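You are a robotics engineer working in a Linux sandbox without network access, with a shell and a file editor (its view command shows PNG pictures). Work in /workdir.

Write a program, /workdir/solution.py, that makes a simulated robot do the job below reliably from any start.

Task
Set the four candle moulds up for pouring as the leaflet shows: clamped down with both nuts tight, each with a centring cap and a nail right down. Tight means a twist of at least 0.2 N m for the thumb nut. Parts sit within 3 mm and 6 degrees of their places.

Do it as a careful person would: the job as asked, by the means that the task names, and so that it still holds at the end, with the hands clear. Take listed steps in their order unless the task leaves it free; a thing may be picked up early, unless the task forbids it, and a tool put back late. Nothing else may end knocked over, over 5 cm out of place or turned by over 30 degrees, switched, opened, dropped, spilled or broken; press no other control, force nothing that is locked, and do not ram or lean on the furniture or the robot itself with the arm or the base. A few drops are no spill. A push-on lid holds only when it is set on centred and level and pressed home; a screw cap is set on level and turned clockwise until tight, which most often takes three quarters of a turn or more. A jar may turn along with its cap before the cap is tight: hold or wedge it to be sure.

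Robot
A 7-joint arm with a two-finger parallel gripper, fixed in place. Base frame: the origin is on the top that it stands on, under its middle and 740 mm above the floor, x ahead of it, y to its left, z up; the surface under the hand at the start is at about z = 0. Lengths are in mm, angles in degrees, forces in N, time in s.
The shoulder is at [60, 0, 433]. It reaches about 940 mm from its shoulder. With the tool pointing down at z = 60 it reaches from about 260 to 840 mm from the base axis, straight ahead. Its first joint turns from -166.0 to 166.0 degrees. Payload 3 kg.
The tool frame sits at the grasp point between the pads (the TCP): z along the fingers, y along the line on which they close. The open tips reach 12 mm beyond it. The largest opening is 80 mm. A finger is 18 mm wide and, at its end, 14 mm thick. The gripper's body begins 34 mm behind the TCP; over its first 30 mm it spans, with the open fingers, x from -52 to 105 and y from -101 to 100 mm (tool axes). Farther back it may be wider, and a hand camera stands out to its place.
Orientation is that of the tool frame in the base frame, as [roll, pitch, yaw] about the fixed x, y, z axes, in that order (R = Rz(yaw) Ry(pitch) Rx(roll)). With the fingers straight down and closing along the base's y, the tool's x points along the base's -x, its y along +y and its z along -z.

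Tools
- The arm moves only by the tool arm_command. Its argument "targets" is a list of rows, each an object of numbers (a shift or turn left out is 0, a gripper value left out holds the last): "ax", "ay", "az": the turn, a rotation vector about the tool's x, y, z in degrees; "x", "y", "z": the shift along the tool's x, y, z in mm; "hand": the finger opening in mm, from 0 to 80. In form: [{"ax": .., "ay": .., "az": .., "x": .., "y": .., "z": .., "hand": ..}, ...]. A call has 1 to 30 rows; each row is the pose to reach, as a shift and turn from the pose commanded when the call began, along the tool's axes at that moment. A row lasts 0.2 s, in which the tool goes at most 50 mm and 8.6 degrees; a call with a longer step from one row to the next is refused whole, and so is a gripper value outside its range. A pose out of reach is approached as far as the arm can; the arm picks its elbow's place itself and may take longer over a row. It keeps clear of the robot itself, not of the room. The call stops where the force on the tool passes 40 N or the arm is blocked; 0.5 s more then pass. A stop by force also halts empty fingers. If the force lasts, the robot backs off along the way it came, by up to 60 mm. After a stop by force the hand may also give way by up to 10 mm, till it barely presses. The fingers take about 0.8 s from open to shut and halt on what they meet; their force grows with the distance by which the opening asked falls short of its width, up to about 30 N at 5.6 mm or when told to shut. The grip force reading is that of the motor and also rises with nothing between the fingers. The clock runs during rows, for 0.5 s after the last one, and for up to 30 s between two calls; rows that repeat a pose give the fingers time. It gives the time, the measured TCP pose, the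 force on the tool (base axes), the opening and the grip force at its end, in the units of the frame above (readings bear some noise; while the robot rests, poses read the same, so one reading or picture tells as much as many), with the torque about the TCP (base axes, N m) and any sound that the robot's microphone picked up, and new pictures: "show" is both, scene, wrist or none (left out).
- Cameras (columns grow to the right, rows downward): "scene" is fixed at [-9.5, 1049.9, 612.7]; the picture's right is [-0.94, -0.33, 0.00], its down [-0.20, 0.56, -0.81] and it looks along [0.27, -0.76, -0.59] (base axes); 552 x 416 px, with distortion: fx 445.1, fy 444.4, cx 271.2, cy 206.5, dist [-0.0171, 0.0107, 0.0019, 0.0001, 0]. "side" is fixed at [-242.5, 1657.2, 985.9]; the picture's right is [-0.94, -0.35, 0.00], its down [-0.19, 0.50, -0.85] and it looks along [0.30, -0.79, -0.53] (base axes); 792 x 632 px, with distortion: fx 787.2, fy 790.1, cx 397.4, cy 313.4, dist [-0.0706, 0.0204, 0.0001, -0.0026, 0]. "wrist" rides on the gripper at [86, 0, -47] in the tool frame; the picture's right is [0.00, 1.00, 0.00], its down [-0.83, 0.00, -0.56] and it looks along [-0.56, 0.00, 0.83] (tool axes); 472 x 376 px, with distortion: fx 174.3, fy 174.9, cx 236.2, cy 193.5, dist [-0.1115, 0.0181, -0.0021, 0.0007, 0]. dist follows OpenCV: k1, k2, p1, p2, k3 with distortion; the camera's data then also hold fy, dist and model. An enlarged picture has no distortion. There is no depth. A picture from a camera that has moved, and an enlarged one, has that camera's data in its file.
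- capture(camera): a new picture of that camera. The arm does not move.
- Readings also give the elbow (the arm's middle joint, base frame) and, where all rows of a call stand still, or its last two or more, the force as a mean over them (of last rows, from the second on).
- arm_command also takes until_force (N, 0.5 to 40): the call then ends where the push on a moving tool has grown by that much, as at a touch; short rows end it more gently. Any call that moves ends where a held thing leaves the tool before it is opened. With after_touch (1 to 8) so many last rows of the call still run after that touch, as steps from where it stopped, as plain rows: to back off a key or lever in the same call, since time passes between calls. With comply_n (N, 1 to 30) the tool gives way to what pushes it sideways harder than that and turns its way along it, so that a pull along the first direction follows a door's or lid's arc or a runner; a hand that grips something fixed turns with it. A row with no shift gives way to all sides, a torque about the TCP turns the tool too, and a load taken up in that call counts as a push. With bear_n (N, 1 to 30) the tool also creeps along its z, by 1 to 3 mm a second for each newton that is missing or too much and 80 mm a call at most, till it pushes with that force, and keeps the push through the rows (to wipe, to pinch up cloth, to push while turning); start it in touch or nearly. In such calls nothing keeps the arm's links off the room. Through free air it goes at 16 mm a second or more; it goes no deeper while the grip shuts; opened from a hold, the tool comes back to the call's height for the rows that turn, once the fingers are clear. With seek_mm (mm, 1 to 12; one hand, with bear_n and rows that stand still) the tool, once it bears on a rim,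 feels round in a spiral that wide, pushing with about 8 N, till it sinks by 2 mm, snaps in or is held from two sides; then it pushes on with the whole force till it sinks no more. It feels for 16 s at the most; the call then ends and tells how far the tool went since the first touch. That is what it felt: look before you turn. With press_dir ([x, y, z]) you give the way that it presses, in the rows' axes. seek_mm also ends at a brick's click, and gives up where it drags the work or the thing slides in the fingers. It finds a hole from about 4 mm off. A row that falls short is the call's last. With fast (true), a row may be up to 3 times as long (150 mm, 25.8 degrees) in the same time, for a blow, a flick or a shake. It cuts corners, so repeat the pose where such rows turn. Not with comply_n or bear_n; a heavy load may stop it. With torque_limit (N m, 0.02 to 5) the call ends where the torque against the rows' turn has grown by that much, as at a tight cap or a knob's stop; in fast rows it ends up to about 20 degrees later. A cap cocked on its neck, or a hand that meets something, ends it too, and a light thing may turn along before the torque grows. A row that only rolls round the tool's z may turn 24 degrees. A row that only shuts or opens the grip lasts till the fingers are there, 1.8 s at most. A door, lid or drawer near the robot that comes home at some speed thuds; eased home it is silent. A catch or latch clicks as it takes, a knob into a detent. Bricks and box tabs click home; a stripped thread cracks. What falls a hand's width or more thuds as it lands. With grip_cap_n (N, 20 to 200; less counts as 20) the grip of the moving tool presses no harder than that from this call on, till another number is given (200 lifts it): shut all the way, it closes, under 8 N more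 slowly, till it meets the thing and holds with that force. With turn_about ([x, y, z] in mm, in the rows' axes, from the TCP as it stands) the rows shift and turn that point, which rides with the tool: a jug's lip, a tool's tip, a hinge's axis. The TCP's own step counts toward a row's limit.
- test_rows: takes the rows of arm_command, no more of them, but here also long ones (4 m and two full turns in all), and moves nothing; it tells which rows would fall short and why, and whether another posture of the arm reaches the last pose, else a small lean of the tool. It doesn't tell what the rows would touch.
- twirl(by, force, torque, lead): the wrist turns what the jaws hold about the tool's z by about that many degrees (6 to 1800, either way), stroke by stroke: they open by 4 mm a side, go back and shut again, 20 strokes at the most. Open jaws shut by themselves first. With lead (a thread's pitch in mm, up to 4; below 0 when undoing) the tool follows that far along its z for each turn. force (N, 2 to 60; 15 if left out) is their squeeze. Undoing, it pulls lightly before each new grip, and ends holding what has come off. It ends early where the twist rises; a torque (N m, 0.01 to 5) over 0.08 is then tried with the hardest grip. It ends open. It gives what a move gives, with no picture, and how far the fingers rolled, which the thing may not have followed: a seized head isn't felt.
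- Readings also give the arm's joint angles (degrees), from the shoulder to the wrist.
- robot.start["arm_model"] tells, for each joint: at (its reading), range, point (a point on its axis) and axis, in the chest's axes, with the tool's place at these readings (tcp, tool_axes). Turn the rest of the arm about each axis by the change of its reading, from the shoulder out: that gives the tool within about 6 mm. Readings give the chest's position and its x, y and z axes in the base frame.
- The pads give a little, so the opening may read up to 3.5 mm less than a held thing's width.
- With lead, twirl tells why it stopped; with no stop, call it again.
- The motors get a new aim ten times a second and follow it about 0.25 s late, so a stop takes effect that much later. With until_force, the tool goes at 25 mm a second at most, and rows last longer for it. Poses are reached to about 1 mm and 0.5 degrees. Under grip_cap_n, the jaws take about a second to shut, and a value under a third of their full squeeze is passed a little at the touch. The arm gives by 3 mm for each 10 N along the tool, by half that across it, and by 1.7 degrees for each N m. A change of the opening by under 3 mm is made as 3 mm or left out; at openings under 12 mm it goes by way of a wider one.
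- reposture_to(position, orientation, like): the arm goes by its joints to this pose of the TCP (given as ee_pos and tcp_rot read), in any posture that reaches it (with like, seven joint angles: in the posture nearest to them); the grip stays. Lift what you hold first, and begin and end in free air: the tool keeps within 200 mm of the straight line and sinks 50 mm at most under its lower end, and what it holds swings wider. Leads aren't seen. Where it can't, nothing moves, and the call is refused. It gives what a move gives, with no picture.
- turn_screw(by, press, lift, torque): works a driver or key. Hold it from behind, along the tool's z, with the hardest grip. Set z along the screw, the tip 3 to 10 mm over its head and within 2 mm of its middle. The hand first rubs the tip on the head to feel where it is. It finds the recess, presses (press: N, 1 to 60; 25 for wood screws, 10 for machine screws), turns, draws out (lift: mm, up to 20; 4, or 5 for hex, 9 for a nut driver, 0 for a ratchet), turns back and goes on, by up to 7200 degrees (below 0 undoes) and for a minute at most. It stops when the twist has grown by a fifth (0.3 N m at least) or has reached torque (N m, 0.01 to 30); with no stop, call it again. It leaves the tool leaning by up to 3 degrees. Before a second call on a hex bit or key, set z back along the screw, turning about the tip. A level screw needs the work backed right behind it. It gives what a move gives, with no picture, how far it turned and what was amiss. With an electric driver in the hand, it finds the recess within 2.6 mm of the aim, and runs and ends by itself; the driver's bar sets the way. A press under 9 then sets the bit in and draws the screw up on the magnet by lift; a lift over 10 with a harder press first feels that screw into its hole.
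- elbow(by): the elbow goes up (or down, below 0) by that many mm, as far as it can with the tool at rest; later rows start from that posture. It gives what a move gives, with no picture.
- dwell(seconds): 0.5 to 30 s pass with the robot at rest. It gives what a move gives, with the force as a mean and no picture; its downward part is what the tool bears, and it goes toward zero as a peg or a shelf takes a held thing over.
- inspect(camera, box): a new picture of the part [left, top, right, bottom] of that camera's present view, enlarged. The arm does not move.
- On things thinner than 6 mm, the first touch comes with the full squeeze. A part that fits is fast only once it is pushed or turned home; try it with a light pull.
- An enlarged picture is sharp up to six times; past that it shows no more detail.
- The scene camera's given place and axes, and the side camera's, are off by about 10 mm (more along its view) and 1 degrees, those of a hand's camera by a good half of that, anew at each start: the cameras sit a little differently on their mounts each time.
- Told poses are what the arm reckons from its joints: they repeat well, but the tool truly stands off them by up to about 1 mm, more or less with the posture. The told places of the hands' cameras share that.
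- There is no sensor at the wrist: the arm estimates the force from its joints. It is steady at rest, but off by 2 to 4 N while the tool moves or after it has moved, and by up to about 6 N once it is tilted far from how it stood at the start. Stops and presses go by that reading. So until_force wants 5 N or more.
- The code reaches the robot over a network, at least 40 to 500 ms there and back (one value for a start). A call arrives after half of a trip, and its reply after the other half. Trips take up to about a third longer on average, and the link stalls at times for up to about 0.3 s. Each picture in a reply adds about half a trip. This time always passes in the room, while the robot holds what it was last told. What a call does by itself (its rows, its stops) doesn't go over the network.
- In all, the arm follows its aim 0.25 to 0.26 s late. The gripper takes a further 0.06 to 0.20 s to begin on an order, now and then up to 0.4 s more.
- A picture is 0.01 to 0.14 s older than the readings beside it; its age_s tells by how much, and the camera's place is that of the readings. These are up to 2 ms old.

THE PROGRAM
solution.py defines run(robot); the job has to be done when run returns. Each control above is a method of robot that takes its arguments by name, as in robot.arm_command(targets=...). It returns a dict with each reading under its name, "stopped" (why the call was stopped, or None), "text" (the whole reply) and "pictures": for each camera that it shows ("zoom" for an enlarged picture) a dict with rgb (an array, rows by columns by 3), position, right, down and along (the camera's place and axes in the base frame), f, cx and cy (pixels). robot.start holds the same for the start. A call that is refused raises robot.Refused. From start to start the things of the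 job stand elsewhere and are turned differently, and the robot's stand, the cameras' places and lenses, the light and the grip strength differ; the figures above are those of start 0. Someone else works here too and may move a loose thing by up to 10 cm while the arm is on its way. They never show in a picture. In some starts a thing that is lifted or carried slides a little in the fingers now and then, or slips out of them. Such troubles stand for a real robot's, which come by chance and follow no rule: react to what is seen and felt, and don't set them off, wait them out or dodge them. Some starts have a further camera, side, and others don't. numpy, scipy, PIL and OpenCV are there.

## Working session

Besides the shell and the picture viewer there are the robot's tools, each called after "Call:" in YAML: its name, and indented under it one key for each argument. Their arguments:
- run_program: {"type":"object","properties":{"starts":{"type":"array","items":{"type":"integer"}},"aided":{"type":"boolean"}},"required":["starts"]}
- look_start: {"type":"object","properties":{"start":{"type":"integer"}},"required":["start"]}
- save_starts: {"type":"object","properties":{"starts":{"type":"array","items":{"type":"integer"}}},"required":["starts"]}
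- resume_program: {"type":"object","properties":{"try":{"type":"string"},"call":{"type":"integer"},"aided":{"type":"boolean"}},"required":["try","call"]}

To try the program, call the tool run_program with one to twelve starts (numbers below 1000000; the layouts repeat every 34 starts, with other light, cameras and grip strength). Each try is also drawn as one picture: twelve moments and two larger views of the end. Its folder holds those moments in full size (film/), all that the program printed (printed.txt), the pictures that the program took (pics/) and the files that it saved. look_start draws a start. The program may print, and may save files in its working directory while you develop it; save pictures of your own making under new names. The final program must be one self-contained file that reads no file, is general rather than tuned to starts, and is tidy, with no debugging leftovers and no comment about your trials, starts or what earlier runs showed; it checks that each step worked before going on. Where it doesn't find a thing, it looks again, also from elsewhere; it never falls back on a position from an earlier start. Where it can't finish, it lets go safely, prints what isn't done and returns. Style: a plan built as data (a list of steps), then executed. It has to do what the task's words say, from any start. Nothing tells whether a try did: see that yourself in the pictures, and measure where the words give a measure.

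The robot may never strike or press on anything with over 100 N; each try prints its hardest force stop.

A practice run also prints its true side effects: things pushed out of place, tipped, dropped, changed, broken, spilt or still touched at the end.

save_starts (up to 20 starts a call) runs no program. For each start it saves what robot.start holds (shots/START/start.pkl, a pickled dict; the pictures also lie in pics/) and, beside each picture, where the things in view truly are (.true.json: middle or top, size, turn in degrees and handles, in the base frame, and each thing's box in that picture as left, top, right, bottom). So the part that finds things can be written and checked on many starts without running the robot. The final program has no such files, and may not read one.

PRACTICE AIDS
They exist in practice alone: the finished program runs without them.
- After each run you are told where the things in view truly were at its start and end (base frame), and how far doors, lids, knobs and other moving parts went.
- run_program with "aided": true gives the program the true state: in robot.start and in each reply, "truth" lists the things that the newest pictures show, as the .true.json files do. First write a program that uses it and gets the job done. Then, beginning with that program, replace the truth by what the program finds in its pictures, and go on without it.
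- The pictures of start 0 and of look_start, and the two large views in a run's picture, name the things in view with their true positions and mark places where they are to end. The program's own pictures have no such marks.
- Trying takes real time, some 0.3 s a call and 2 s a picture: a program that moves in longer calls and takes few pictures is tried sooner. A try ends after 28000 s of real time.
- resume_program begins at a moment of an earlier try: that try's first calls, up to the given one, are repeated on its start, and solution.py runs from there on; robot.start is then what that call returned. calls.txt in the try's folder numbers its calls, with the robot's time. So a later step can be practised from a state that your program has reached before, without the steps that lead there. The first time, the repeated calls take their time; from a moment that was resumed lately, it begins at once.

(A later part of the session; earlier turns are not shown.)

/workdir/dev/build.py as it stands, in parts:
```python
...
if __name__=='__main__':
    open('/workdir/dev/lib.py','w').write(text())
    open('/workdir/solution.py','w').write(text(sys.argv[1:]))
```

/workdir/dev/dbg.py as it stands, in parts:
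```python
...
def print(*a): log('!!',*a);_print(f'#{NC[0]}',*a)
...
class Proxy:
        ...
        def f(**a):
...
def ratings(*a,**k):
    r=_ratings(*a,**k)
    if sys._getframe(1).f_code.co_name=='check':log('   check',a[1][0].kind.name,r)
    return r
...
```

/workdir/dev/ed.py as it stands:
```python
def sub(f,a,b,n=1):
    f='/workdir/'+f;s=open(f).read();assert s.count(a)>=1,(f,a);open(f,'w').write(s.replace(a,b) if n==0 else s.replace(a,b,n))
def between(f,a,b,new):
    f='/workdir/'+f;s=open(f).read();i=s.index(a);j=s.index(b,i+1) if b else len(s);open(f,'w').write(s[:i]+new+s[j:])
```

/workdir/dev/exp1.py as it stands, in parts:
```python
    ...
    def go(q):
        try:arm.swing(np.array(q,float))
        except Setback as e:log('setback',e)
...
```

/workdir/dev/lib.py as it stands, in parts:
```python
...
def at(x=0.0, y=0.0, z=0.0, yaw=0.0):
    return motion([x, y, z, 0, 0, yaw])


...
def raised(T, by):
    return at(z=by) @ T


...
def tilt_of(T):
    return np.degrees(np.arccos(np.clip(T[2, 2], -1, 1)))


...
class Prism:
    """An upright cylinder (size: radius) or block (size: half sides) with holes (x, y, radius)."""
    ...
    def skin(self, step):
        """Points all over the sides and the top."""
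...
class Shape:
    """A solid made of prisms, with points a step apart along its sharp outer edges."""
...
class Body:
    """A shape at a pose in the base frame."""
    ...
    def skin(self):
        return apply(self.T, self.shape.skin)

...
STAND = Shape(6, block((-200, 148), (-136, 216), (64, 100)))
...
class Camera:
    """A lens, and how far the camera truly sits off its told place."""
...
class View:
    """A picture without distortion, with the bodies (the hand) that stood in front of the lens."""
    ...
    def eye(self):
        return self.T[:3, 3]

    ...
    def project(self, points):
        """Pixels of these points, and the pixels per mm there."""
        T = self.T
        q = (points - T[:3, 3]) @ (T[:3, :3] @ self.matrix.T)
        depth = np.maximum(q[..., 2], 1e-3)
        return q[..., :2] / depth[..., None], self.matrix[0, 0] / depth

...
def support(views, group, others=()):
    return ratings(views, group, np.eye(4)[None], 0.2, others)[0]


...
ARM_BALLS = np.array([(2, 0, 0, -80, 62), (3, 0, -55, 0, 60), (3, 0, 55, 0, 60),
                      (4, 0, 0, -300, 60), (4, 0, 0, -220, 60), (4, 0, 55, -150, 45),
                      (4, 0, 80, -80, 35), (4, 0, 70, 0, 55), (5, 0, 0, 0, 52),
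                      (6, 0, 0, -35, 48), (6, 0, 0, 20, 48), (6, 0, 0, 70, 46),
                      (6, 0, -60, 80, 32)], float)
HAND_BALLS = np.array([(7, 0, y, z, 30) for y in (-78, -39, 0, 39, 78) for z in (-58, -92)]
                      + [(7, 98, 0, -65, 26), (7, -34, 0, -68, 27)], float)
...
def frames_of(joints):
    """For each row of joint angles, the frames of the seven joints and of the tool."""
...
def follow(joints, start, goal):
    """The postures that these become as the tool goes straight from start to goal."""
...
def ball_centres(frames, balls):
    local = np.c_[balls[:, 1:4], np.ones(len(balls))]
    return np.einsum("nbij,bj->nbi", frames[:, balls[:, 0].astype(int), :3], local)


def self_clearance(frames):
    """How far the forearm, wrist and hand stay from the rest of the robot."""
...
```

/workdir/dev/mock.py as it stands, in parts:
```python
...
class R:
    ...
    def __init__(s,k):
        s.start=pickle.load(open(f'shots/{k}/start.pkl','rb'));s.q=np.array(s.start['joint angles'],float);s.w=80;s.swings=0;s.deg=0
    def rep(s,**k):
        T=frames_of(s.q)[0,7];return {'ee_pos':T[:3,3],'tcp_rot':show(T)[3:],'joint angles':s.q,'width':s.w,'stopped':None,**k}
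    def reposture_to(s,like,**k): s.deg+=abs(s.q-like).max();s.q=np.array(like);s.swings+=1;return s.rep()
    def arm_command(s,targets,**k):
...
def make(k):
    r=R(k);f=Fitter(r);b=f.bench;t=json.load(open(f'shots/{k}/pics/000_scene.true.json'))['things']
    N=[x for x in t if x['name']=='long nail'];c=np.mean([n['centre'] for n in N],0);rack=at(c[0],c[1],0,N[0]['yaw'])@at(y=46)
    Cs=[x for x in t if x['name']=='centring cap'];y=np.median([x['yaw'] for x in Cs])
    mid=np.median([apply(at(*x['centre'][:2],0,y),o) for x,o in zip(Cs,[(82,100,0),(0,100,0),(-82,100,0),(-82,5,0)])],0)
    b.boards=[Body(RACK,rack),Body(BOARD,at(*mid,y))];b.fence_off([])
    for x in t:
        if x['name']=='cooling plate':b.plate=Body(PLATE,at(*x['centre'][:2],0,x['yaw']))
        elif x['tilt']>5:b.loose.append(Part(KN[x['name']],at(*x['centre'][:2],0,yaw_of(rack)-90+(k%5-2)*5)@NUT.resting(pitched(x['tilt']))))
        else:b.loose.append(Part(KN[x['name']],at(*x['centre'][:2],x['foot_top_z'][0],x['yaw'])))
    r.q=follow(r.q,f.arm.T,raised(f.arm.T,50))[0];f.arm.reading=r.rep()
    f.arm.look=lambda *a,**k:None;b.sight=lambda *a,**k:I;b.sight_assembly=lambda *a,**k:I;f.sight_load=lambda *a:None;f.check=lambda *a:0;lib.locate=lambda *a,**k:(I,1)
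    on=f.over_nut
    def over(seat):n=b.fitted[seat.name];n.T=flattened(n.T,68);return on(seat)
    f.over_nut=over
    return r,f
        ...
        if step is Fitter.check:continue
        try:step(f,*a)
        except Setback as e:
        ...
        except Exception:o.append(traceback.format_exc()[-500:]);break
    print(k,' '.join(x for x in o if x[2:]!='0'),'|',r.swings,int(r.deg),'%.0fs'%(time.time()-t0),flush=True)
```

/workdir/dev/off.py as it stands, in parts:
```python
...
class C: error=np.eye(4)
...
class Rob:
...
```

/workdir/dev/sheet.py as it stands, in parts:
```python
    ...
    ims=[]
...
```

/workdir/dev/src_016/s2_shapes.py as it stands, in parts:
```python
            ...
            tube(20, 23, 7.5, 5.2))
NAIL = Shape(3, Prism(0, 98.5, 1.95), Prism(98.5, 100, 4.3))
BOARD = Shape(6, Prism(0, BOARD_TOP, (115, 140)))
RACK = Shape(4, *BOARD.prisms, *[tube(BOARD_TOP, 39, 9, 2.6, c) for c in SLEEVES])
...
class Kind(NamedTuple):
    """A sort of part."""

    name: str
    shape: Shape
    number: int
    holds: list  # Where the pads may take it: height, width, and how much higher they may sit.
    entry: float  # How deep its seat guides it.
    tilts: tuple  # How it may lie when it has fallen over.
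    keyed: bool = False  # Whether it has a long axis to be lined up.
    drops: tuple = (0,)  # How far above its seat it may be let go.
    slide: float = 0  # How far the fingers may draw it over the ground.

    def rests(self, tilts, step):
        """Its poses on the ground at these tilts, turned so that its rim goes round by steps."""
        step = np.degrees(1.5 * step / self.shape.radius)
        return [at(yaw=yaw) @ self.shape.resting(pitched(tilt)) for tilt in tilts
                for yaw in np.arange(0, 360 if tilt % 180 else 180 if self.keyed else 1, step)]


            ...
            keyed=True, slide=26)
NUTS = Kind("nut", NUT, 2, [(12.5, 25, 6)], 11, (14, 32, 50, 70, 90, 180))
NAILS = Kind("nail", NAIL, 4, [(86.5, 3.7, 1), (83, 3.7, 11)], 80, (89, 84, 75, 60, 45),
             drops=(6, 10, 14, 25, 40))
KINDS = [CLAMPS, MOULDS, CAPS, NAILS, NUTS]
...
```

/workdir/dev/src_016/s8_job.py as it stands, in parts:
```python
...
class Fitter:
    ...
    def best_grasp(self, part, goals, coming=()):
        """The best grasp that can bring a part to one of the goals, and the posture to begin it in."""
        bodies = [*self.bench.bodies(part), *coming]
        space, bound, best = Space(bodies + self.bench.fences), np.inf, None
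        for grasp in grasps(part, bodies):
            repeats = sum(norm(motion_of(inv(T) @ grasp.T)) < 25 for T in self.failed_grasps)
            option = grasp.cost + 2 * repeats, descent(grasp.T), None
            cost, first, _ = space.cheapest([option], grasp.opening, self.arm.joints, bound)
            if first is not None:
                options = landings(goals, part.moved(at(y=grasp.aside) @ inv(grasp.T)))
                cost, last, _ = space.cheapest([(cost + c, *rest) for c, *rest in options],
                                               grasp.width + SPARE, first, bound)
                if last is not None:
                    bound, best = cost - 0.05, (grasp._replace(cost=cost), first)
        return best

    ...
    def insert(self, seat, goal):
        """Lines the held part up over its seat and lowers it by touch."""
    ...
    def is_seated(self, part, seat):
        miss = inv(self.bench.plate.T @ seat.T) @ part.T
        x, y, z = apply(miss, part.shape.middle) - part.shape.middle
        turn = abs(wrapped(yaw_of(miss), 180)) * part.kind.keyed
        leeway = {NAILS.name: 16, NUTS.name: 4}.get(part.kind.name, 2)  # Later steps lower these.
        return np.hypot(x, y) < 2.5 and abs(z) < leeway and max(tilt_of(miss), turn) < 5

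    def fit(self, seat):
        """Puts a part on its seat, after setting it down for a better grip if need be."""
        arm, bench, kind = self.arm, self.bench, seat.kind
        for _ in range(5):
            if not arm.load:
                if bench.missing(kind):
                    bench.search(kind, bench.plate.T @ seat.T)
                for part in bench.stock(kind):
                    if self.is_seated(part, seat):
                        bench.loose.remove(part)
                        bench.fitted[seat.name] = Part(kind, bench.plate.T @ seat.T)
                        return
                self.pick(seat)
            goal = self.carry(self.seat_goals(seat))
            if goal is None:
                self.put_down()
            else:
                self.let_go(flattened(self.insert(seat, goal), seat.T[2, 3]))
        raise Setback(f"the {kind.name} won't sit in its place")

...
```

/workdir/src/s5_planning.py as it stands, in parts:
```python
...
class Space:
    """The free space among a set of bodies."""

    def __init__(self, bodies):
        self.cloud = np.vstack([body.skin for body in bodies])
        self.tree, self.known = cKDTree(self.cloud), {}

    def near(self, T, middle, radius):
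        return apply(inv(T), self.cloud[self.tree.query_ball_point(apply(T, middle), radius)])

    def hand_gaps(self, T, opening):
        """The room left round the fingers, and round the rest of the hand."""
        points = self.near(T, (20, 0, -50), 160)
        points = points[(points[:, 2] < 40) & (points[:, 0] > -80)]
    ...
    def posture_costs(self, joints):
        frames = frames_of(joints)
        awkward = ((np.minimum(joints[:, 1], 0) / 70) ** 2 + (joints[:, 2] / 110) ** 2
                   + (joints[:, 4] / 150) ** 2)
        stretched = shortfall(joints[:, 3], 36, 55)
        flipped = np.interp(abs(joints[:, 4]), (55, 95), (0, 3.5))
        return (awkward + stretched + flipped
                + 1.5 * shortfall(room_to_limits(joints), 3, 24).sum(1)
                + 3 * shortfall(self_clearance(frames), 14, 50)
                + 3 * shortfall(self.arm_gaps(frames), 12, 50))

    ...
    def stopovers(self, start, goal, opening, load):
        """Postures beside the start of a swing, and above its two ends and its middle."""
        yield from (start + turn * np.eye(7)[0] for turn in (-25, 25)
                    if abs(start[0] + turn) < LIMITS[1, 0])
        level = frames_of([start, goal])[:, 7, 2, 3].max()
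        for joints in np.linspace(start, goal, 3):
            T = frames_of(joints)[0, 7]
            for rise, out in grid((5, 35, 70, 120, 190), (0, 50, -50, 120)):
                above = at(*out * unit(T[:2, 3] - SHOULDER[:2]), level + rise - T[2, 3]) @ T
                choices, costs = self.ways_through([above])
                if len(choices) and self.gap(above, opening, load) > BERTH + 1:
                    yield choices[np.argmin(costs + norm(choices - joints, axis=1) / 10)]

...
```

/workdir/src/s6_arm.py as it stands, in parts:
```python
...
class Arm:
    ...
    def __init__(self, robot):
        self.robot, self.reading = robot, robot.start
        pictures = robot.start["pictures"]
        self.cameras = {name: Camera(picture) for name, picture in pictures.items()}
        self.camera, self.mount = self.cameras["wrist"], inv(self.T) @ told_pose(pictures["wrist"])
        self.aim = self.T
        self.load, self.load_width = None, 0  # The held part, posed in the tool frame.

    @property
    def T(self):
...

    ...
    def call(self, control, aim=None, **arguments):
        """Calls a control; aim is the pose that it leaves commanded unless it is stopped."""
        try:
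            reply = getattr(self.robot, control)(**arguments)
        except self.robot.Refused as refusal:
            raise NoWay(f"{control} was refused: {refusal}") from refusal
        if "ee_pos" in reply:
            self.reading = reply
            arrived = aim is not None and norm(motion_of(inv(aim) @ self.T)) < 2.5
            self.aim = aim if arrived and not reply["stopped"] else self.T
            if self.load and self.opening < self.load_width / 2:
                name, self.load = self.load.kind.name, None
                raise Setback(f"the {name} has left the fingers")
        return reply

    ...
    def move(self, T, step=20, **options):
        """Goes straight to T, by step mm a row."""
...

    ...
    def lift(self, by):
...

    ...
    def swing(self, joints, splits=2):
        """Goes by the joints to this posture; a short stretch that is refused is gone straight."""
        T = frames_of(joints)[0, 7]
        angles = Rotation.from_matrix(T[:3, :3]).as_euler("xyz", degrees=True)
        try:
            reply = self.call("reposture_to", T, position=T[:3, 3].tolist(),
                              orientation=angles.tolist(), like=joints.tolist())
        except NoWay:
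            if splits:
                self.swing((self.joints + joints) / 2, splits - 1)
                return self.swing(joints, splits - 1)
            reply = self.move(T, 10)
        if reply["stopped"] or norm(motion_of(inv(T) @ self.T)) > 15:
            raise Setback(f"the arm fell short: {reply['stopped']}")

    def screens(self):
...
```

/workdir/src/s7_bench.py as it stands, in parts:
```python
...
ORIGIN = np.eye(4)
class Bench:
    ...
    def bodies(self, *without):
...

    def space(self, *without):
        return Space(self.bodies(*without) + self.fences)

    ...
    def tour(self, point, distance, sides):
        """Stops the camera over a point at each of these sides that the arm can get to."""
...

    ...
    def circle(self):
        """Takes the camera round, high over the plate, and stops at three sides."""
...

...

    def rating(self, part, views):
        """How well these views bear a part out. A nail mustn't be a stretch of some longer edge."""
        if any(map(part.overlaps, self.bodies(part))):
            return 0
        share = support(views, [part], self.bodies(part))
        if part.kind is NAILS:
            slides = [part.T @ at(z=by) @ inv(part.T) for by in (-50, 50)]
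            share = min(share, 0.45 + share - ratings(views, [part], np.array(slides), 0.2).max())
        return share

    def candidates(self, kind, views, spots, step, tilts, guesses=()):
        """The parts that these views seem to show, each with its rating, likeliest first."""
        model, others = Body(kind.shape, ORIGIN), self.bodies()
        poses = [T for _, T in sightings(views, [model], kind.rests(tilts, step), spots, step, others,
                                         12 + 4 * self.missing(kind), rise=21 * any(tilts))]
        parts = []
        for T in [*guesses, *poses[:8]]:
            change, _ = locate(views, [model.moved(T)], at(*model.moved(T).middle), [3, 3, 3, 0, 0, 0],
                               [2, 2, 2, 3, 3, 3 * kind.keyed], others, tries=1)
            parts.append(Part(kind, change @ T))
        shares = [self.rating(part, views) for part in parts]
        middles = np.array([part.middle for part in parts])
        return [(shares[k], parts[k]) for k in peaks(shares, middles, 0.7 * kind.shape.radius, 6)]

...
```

Call:
run_program:
  starts: [11]

```text
start 11: the program ran to its end; ended at 72 s after 31 calls; force stops 0; side effects: none; picture: runs/017_start11/film.png
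truly, at the start (base frame, mm): cooling plate middle [262.0, 158.0, 43.0], turned -90.0 degrees; single mould middle [304.0, -16.0, 43.0], turned -94.0 degrees; centring cap middle [209.0, -10.0, 21.0], turned -94.0 degrees; long nail middle [274.0, 488.0, 59.0], turned -90.0 degrees; single mould middle [299.0, -98.0, 43.0], turned -94.0 degrees; centring cap middle [204.0, -92.0, 21.0], turned -94.0 degrees; long nail middle [274.0, 443.0, 59.0], turned -90.0 degrees; single mould middle [399.0, -23.0, 43.0], turned -94.0 degrees; centring cap middle [199.0, -174.0, 21.0], turned -94.0 degrees; long nail middle [274.0, 398.0, 59.0], turned -90.0 degrees; single mould middle [377.0, -108.0, 43.0], turned -26.0 degrees; centring cap middle [293.0, -180.0, 21.0], turned -94.0 degrees; long nail middle [274.0, 353.0, 59.0], turned -90.0 degrees; clamp plate middle [388.0, 394.0, 25.0], turned -87.0 degrees; thumb nut middle [170.0, 498.0, 10.0], turned 28.0 degrees; thumb nut middle [209.0, 326.0, 17.0], turned 41.0 degrees
truly, at the end (base frame, mm): cooling plate middle [262.0, 158.0, 43.0], turned -90.0 degrees; single mould middle [304.0, -16.0, 43.0], turned -94.0 degrees; centring cap middle [209.0, -10.0, 21.0], turned -94.0 degrees; long nail middle [274.0, 488.0, 59.0], turned -90.0 degrees; single mould middle [299.0, -98.0, 43.0], turned -94.0 degrees; centring cap middle [204.0, -92.0, 21.0], turned -94.0 degrees; long nail middle [274.0, 443.0, 59.0], turned -90.0 degrees; single mould middle [399.0, -23.0, 43.0], turned -94.0 degrees; centring cap middle [199.0, -174.0, 21.0], turned -94.0 degrees; long nail middle [274.0, 398.0, 59.0], turned -90.0 degrees; single mould middle [377.0, -108.0, 43.0], turned -26.0 degrees; centring cap middle [293.0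, -180.0, 21.0], turned -94.0 degrees; long nail middle [274.0, 353.0, 59.0], turned -90.0 degrees; clamp plate middle [388.0, 394.0, 25.0], turned -87.0 degrees; thumb nut middle [170.0, 498.0, 10.0], turned 28.0 degrees; thumb nut middle [209.0, 326.0, 17.0], turned 41.0 degrees
```

```bash
cd /workdir && sed -e "s/'//g; s/, /,/g; s/ F \[[^]]*\] w [^ ]* [^ ]*//; s/ t [0-9.]*//" runs/017_start11/log.txt | cut -c1-200
```

```text
#1 repos {dq: 0} [464.2,146.5,280.2] [21,-5,-1,150,0,35,20]   
#2 repos {dq: 1} [423.9,78.7,206.4] [98,11,-90,165,-48,-1,50]   
#3 arm_c {to: [79,92,-27,-10,-7,-85]} [351.5,143.3,199.0] [74,-1,-63,165,-95,3,27]  stopped in row 12: the arm was blocked (arm near the robots body) 
back
#4 arm_c {to: [50,-83,11,8,6,69]} [424.5,78.4,206.6] [67,2,-63,161,-76,7,71]   
#5 arm_c {to: [79,92,-27,-10,-7,-86]} [334.3,155.4,195.0] [68,-1,-54,166,-91,1,12]  stopped in row 13: the arm was blocked (arm near the robots body) 
elbow
#6 elbow {by: 20} [334.5,155.4,195.1] [68,-1,-54,166,-91,1,12]   
#7 arm_c {to: [-1,-5,-19,0,0,0]} [334.5,155.4,195.1] [68,-1,-54,166,-91,1,12]  stopped in row 1: the arm was blocked (arm near the robots body) 
#8 elbow {by: -20} [334.5,155.4,195.1] [68,-1,-54,166,-91,1,12]   
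#9 arm_c {to: [-1,-5,-19,0,0,0]} [334.1,155.4,215.0] [59,-10,-45,171,-76,8,-5]   
out
#10 arm_c {to: [-9,-29,8,0,0,0]} [364.3,165.5,214.8] [62,-5,-46,167,-65,5,-13]   
#11 arm_c {to: [-2,-10,-39,0,0,0]} [364.2,165.1,254.9] [62,-20,-46,169,-57,18,-22]   
null
#12 repos {dq: 1} [464.7,147.2,280.4] [19,-5,1,150,1,35,20]   
#13 arm_c {to: [0,0,60,0,0,0]} [464.8,147.6,220.0] [19,5,1,151,0,25,20]   
#14 arm_c {to: [0,1,-60,0,0,0]} [464.4,147.5,279.9] [19,-5,1,150,0,35,20]   
#15 arm_c {to: [0,0,0,0,0,0]} [464.6,147.5,279.7] [19,-5,1,150,0,35,20]   
#16 arm_c {to: [0,0,0,0,0,60]} [464.6,147.5,279.4] [15,-5,5,150,1,35,80]   
#17 repos {dq: 3} [441.4,151.9,265.6] [57,-8,-37,155,-9,30,19]   
#18 arm_c {to: [1,0,60,0,0,0]} [441.2,151.8,205.3] [58,6,-35,155,10,19,6]   
#19 arm_c {to: [-1,0,-60,0,0,0]} [441.7,150.8,265.8] [57,-8,-37,155,-9,30,19]   
#20 arm_c {to: [0,0,0,0,0,0]} [441.6,150.9,265.4] [57,-8,-37,155,-9,30,19]   
#21 arm_c {to: [0,-1,0,0,0,60]} [441.2,151.4,265.1] [49,-7,-28,155,-6,30,78]   
#22 repos {dq: 2} [447.5,123.8,258.7] [-28,-8,48,155,9,30,21]   
#23 arm_c {to: [1,0,60,0,0,0]} [448.0,123.2,199.0] [-30,8,44,155,-20,20,41]   
#24 arm_c {to: [-2,-1,-60,0,0,0]} [447.9,123.8,259.7] [-29,-8,49,155,10,30,20]   
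#25 arm_c {to: [0,0,0,0,0,0]} [447.9,123.7,259.4] [-29,-8,49,155,10,30,20]   
#26 arm_c {to: [0,0,0,0,0,60]} [447.6,123.7,259.7] [-39,-10,59,155,14,31,77]   
#27 repos {dq: 2} [491.0,359.8,248.3] [68,20,-28,125,14,38,21]   
#28 arm_c {to: [1,1,60,0,0,0]} [490.9,359.6,188.3] [64,27,-23,124,19,31,17]   
#29 arm_c {to: [-1,0,-60,0,0,0]} [490.5,359.4,248.9] [66,19,-26,125,13,38,21]   
#30 arm_c {to: [0,0,0,0,0,0]} [490.5,359.4,248.4] [66,19,-26,125,13,38,21]   
#31 arm_c {to: [0,0,0,0,0,60]} [490.7,359.4,248.4] [77,22,-37,125,20,39,77]   
```

```bash
cd /workdir && export OMP_NUM_THREADS=1 OPENBLAS_NUM_THREADS=1 && cat > /tmp/e2.py <<'E'
import sys;sys.path.insert(0,'/workdir/dev')
from ed import *
sub('src/s6_arm.py','''  # The held part, posed in the tool frame.
''','''  # The held part, posed in the tool frame.
        self.jams = []  # The postures in which the arm has been blocked.
''')
sub('src/s6_arm.py','''            if self.load and self.opening''','''            if "blocked" in (reply["stopped"] or ""):
                self.jams.append(self.joints)
            if self.load and self.opening''')
sub('src/s6_arm.py','''        T = frames_of(joints)[0, 7]
        angles''','''        start, T = self.T, frames_of(joints)[0, 7]
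        angles''')
sub('src/s6_arm.py','''            reply = self.move(T, 10)
''','''            reply = self.move(T, 10)
            if reply["stopped"]:
                self.move(start, 10)
''')
sub('src/s5_planning.py','''    """The free space among a set of bodies."""

    def __init__(self, bodies):
        self.cloud = np.vstack([body.skin for body in bodies])
''','''    """The free space among a set of bodies; jams are postures to be shunned."""

    def __init__(self, bodies, jams):
        self.cloud, self.jams = np.vstack([body.skin for body in bodies]), jams
''')
sub('src/s5_planning.py','''        return (awkward + stretched + flipped
''','''        jammed = sum(4 * (abs(joints - jam)[:, :6].max(1) < 25) for jam in self.jams)
        return (awkward + stretched + flipped + jammed
''')
sub('src/s7_bench.py','Space(self.bodies(*without) + self.fences)','Space(self.bodies(*without) + self.fences, self.arm.jams)')
sub('src/s8_job.py','Space(bodies + self.bench.fences)','Space(bodies + self.bench.fences, self.arm.jams)')
sub('src/s2_shapes.py','''NAIL = Shape(3, Prism(0, 98.5, 1.95), Prism(98.5, 100, 4.3))
''','''NAIL_HEAD = Shape(1, Prism(98.5, 100, 4.3))
NAIL = Shape(3, Prism(0, 98.5, 1.95), *NAIL_HEAD.prisms)
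''')
between('src/s7_bench.py','    def rating(','    def candidates','''    def rating(self, part, views):
        """How well these views bear a part out. A nail mustn't be a stretch of some longer edge."""
        others = self.bodies(part)
        if part.skin[:, 2].min() < -4 or any(map(part.overlaps, others)):
            return 0
        share = support(views, [part], others)
        if part.kind is NAILS:
            slides = np.array([part.T @ at(z=by) @ inv(part.T) for by in (-50, 50)])
            head = ratings(views, [Body(NAIL_HEAD, part.T)], ORIGIN[None], 0.5, others + [part])[0]
            share = min(share, 0.45 + share - ratings(views, [part], slides, 0.2).max(), 0.1 + head)
        return share

''')
between('src/s8_job.py','        leeway = {NAILS','    def fit(','''        across, along = part.kind.leeway
        return np.hypot(x, y) < across and abs(z) < along and max(tilt_of(miss), turn) < 5

''')
sub('src/s2_shapes.py','''    slide: float = 0  # How far the fingers may draw it over the ground.
''','''    slide: float = 0  # How far the fingers may draw it over the ground.
    leeway: tuple = (2.5, 2)  # How far beside and above its seat it may be seen once let go.
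''')
sub('src/s2_shapes.py','(14, 32, 50, 70, 90, 180))','(14, 32, 50, 70, 90, 180), leeway=(3, 4))')
sub('src/s2_shapes.py','drops=(6, 10, 14, 25, 40))','drops=(6, 10, 14, 25, 40), leeway=(6, 16))')
# mock with survey travels
sub('dev/mock.py','''    r.q=follow(r.q,f.arm.T,raised(f.arm.T,50))[0];f.arm.reading=r.rep()
''','''    keep=b.boards,b.fences,b.loose;b.boards,b.fences,b.loose=[],[],[]
    f.arm.lift(max(330-f.arm.T[2,3],1));n=[len(list(b.circle()))]
    b.boards,b.fences=keep[:2]
    n.append(len(list(b.tour(b.plate.T[:3,3],215,(120,0,-120)))))
    for board, sides in zip(b.boards, ((-70, 70), (70, -70))):n.append(len(list(b.tour(board.T[:3, 3], 330, sides))))
    b.loose=keep[2];r.notes+=[] if n==[3,3,2,2] else [f'SURVEY{n}']
''')
sub('dev/mock.py','s.swings=0;','s.swings=0;s.notes=[];s.step="survey";')
sub('dev/mock.py','s.q=np.array(like);s.swings+=1;','s.q=np.array(like);s.swings+=1;s.notes+=[f"<{s.step[-7:]}:{s.q[4]:.0f}>"]*int(abs(s.q[4])>80);')
sub('dev/mock.py','        try:step(f,*a)','        r.step=name\n        try:step(f,*a)')
sub('dev/mock.py',"'|',r.swings","'|',''.join(r.notes),r.swings")
E
python3 /tmp/e2.py && python3 dev/build.py dev/dbg.py && (python3 dev/mock.py 2 11 12 > /tmp/m1.txt 2>&1 & python3 dev/mock.py 17 21 22 > /tmp/m2.txt 2>&1; wait; cat /tmp/m1.txt /tmp/m2.txt)
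```

```text
Still running in the background as job /tmp/bash_jobs.1000/f378da0b6f28 (pid 4644).
```

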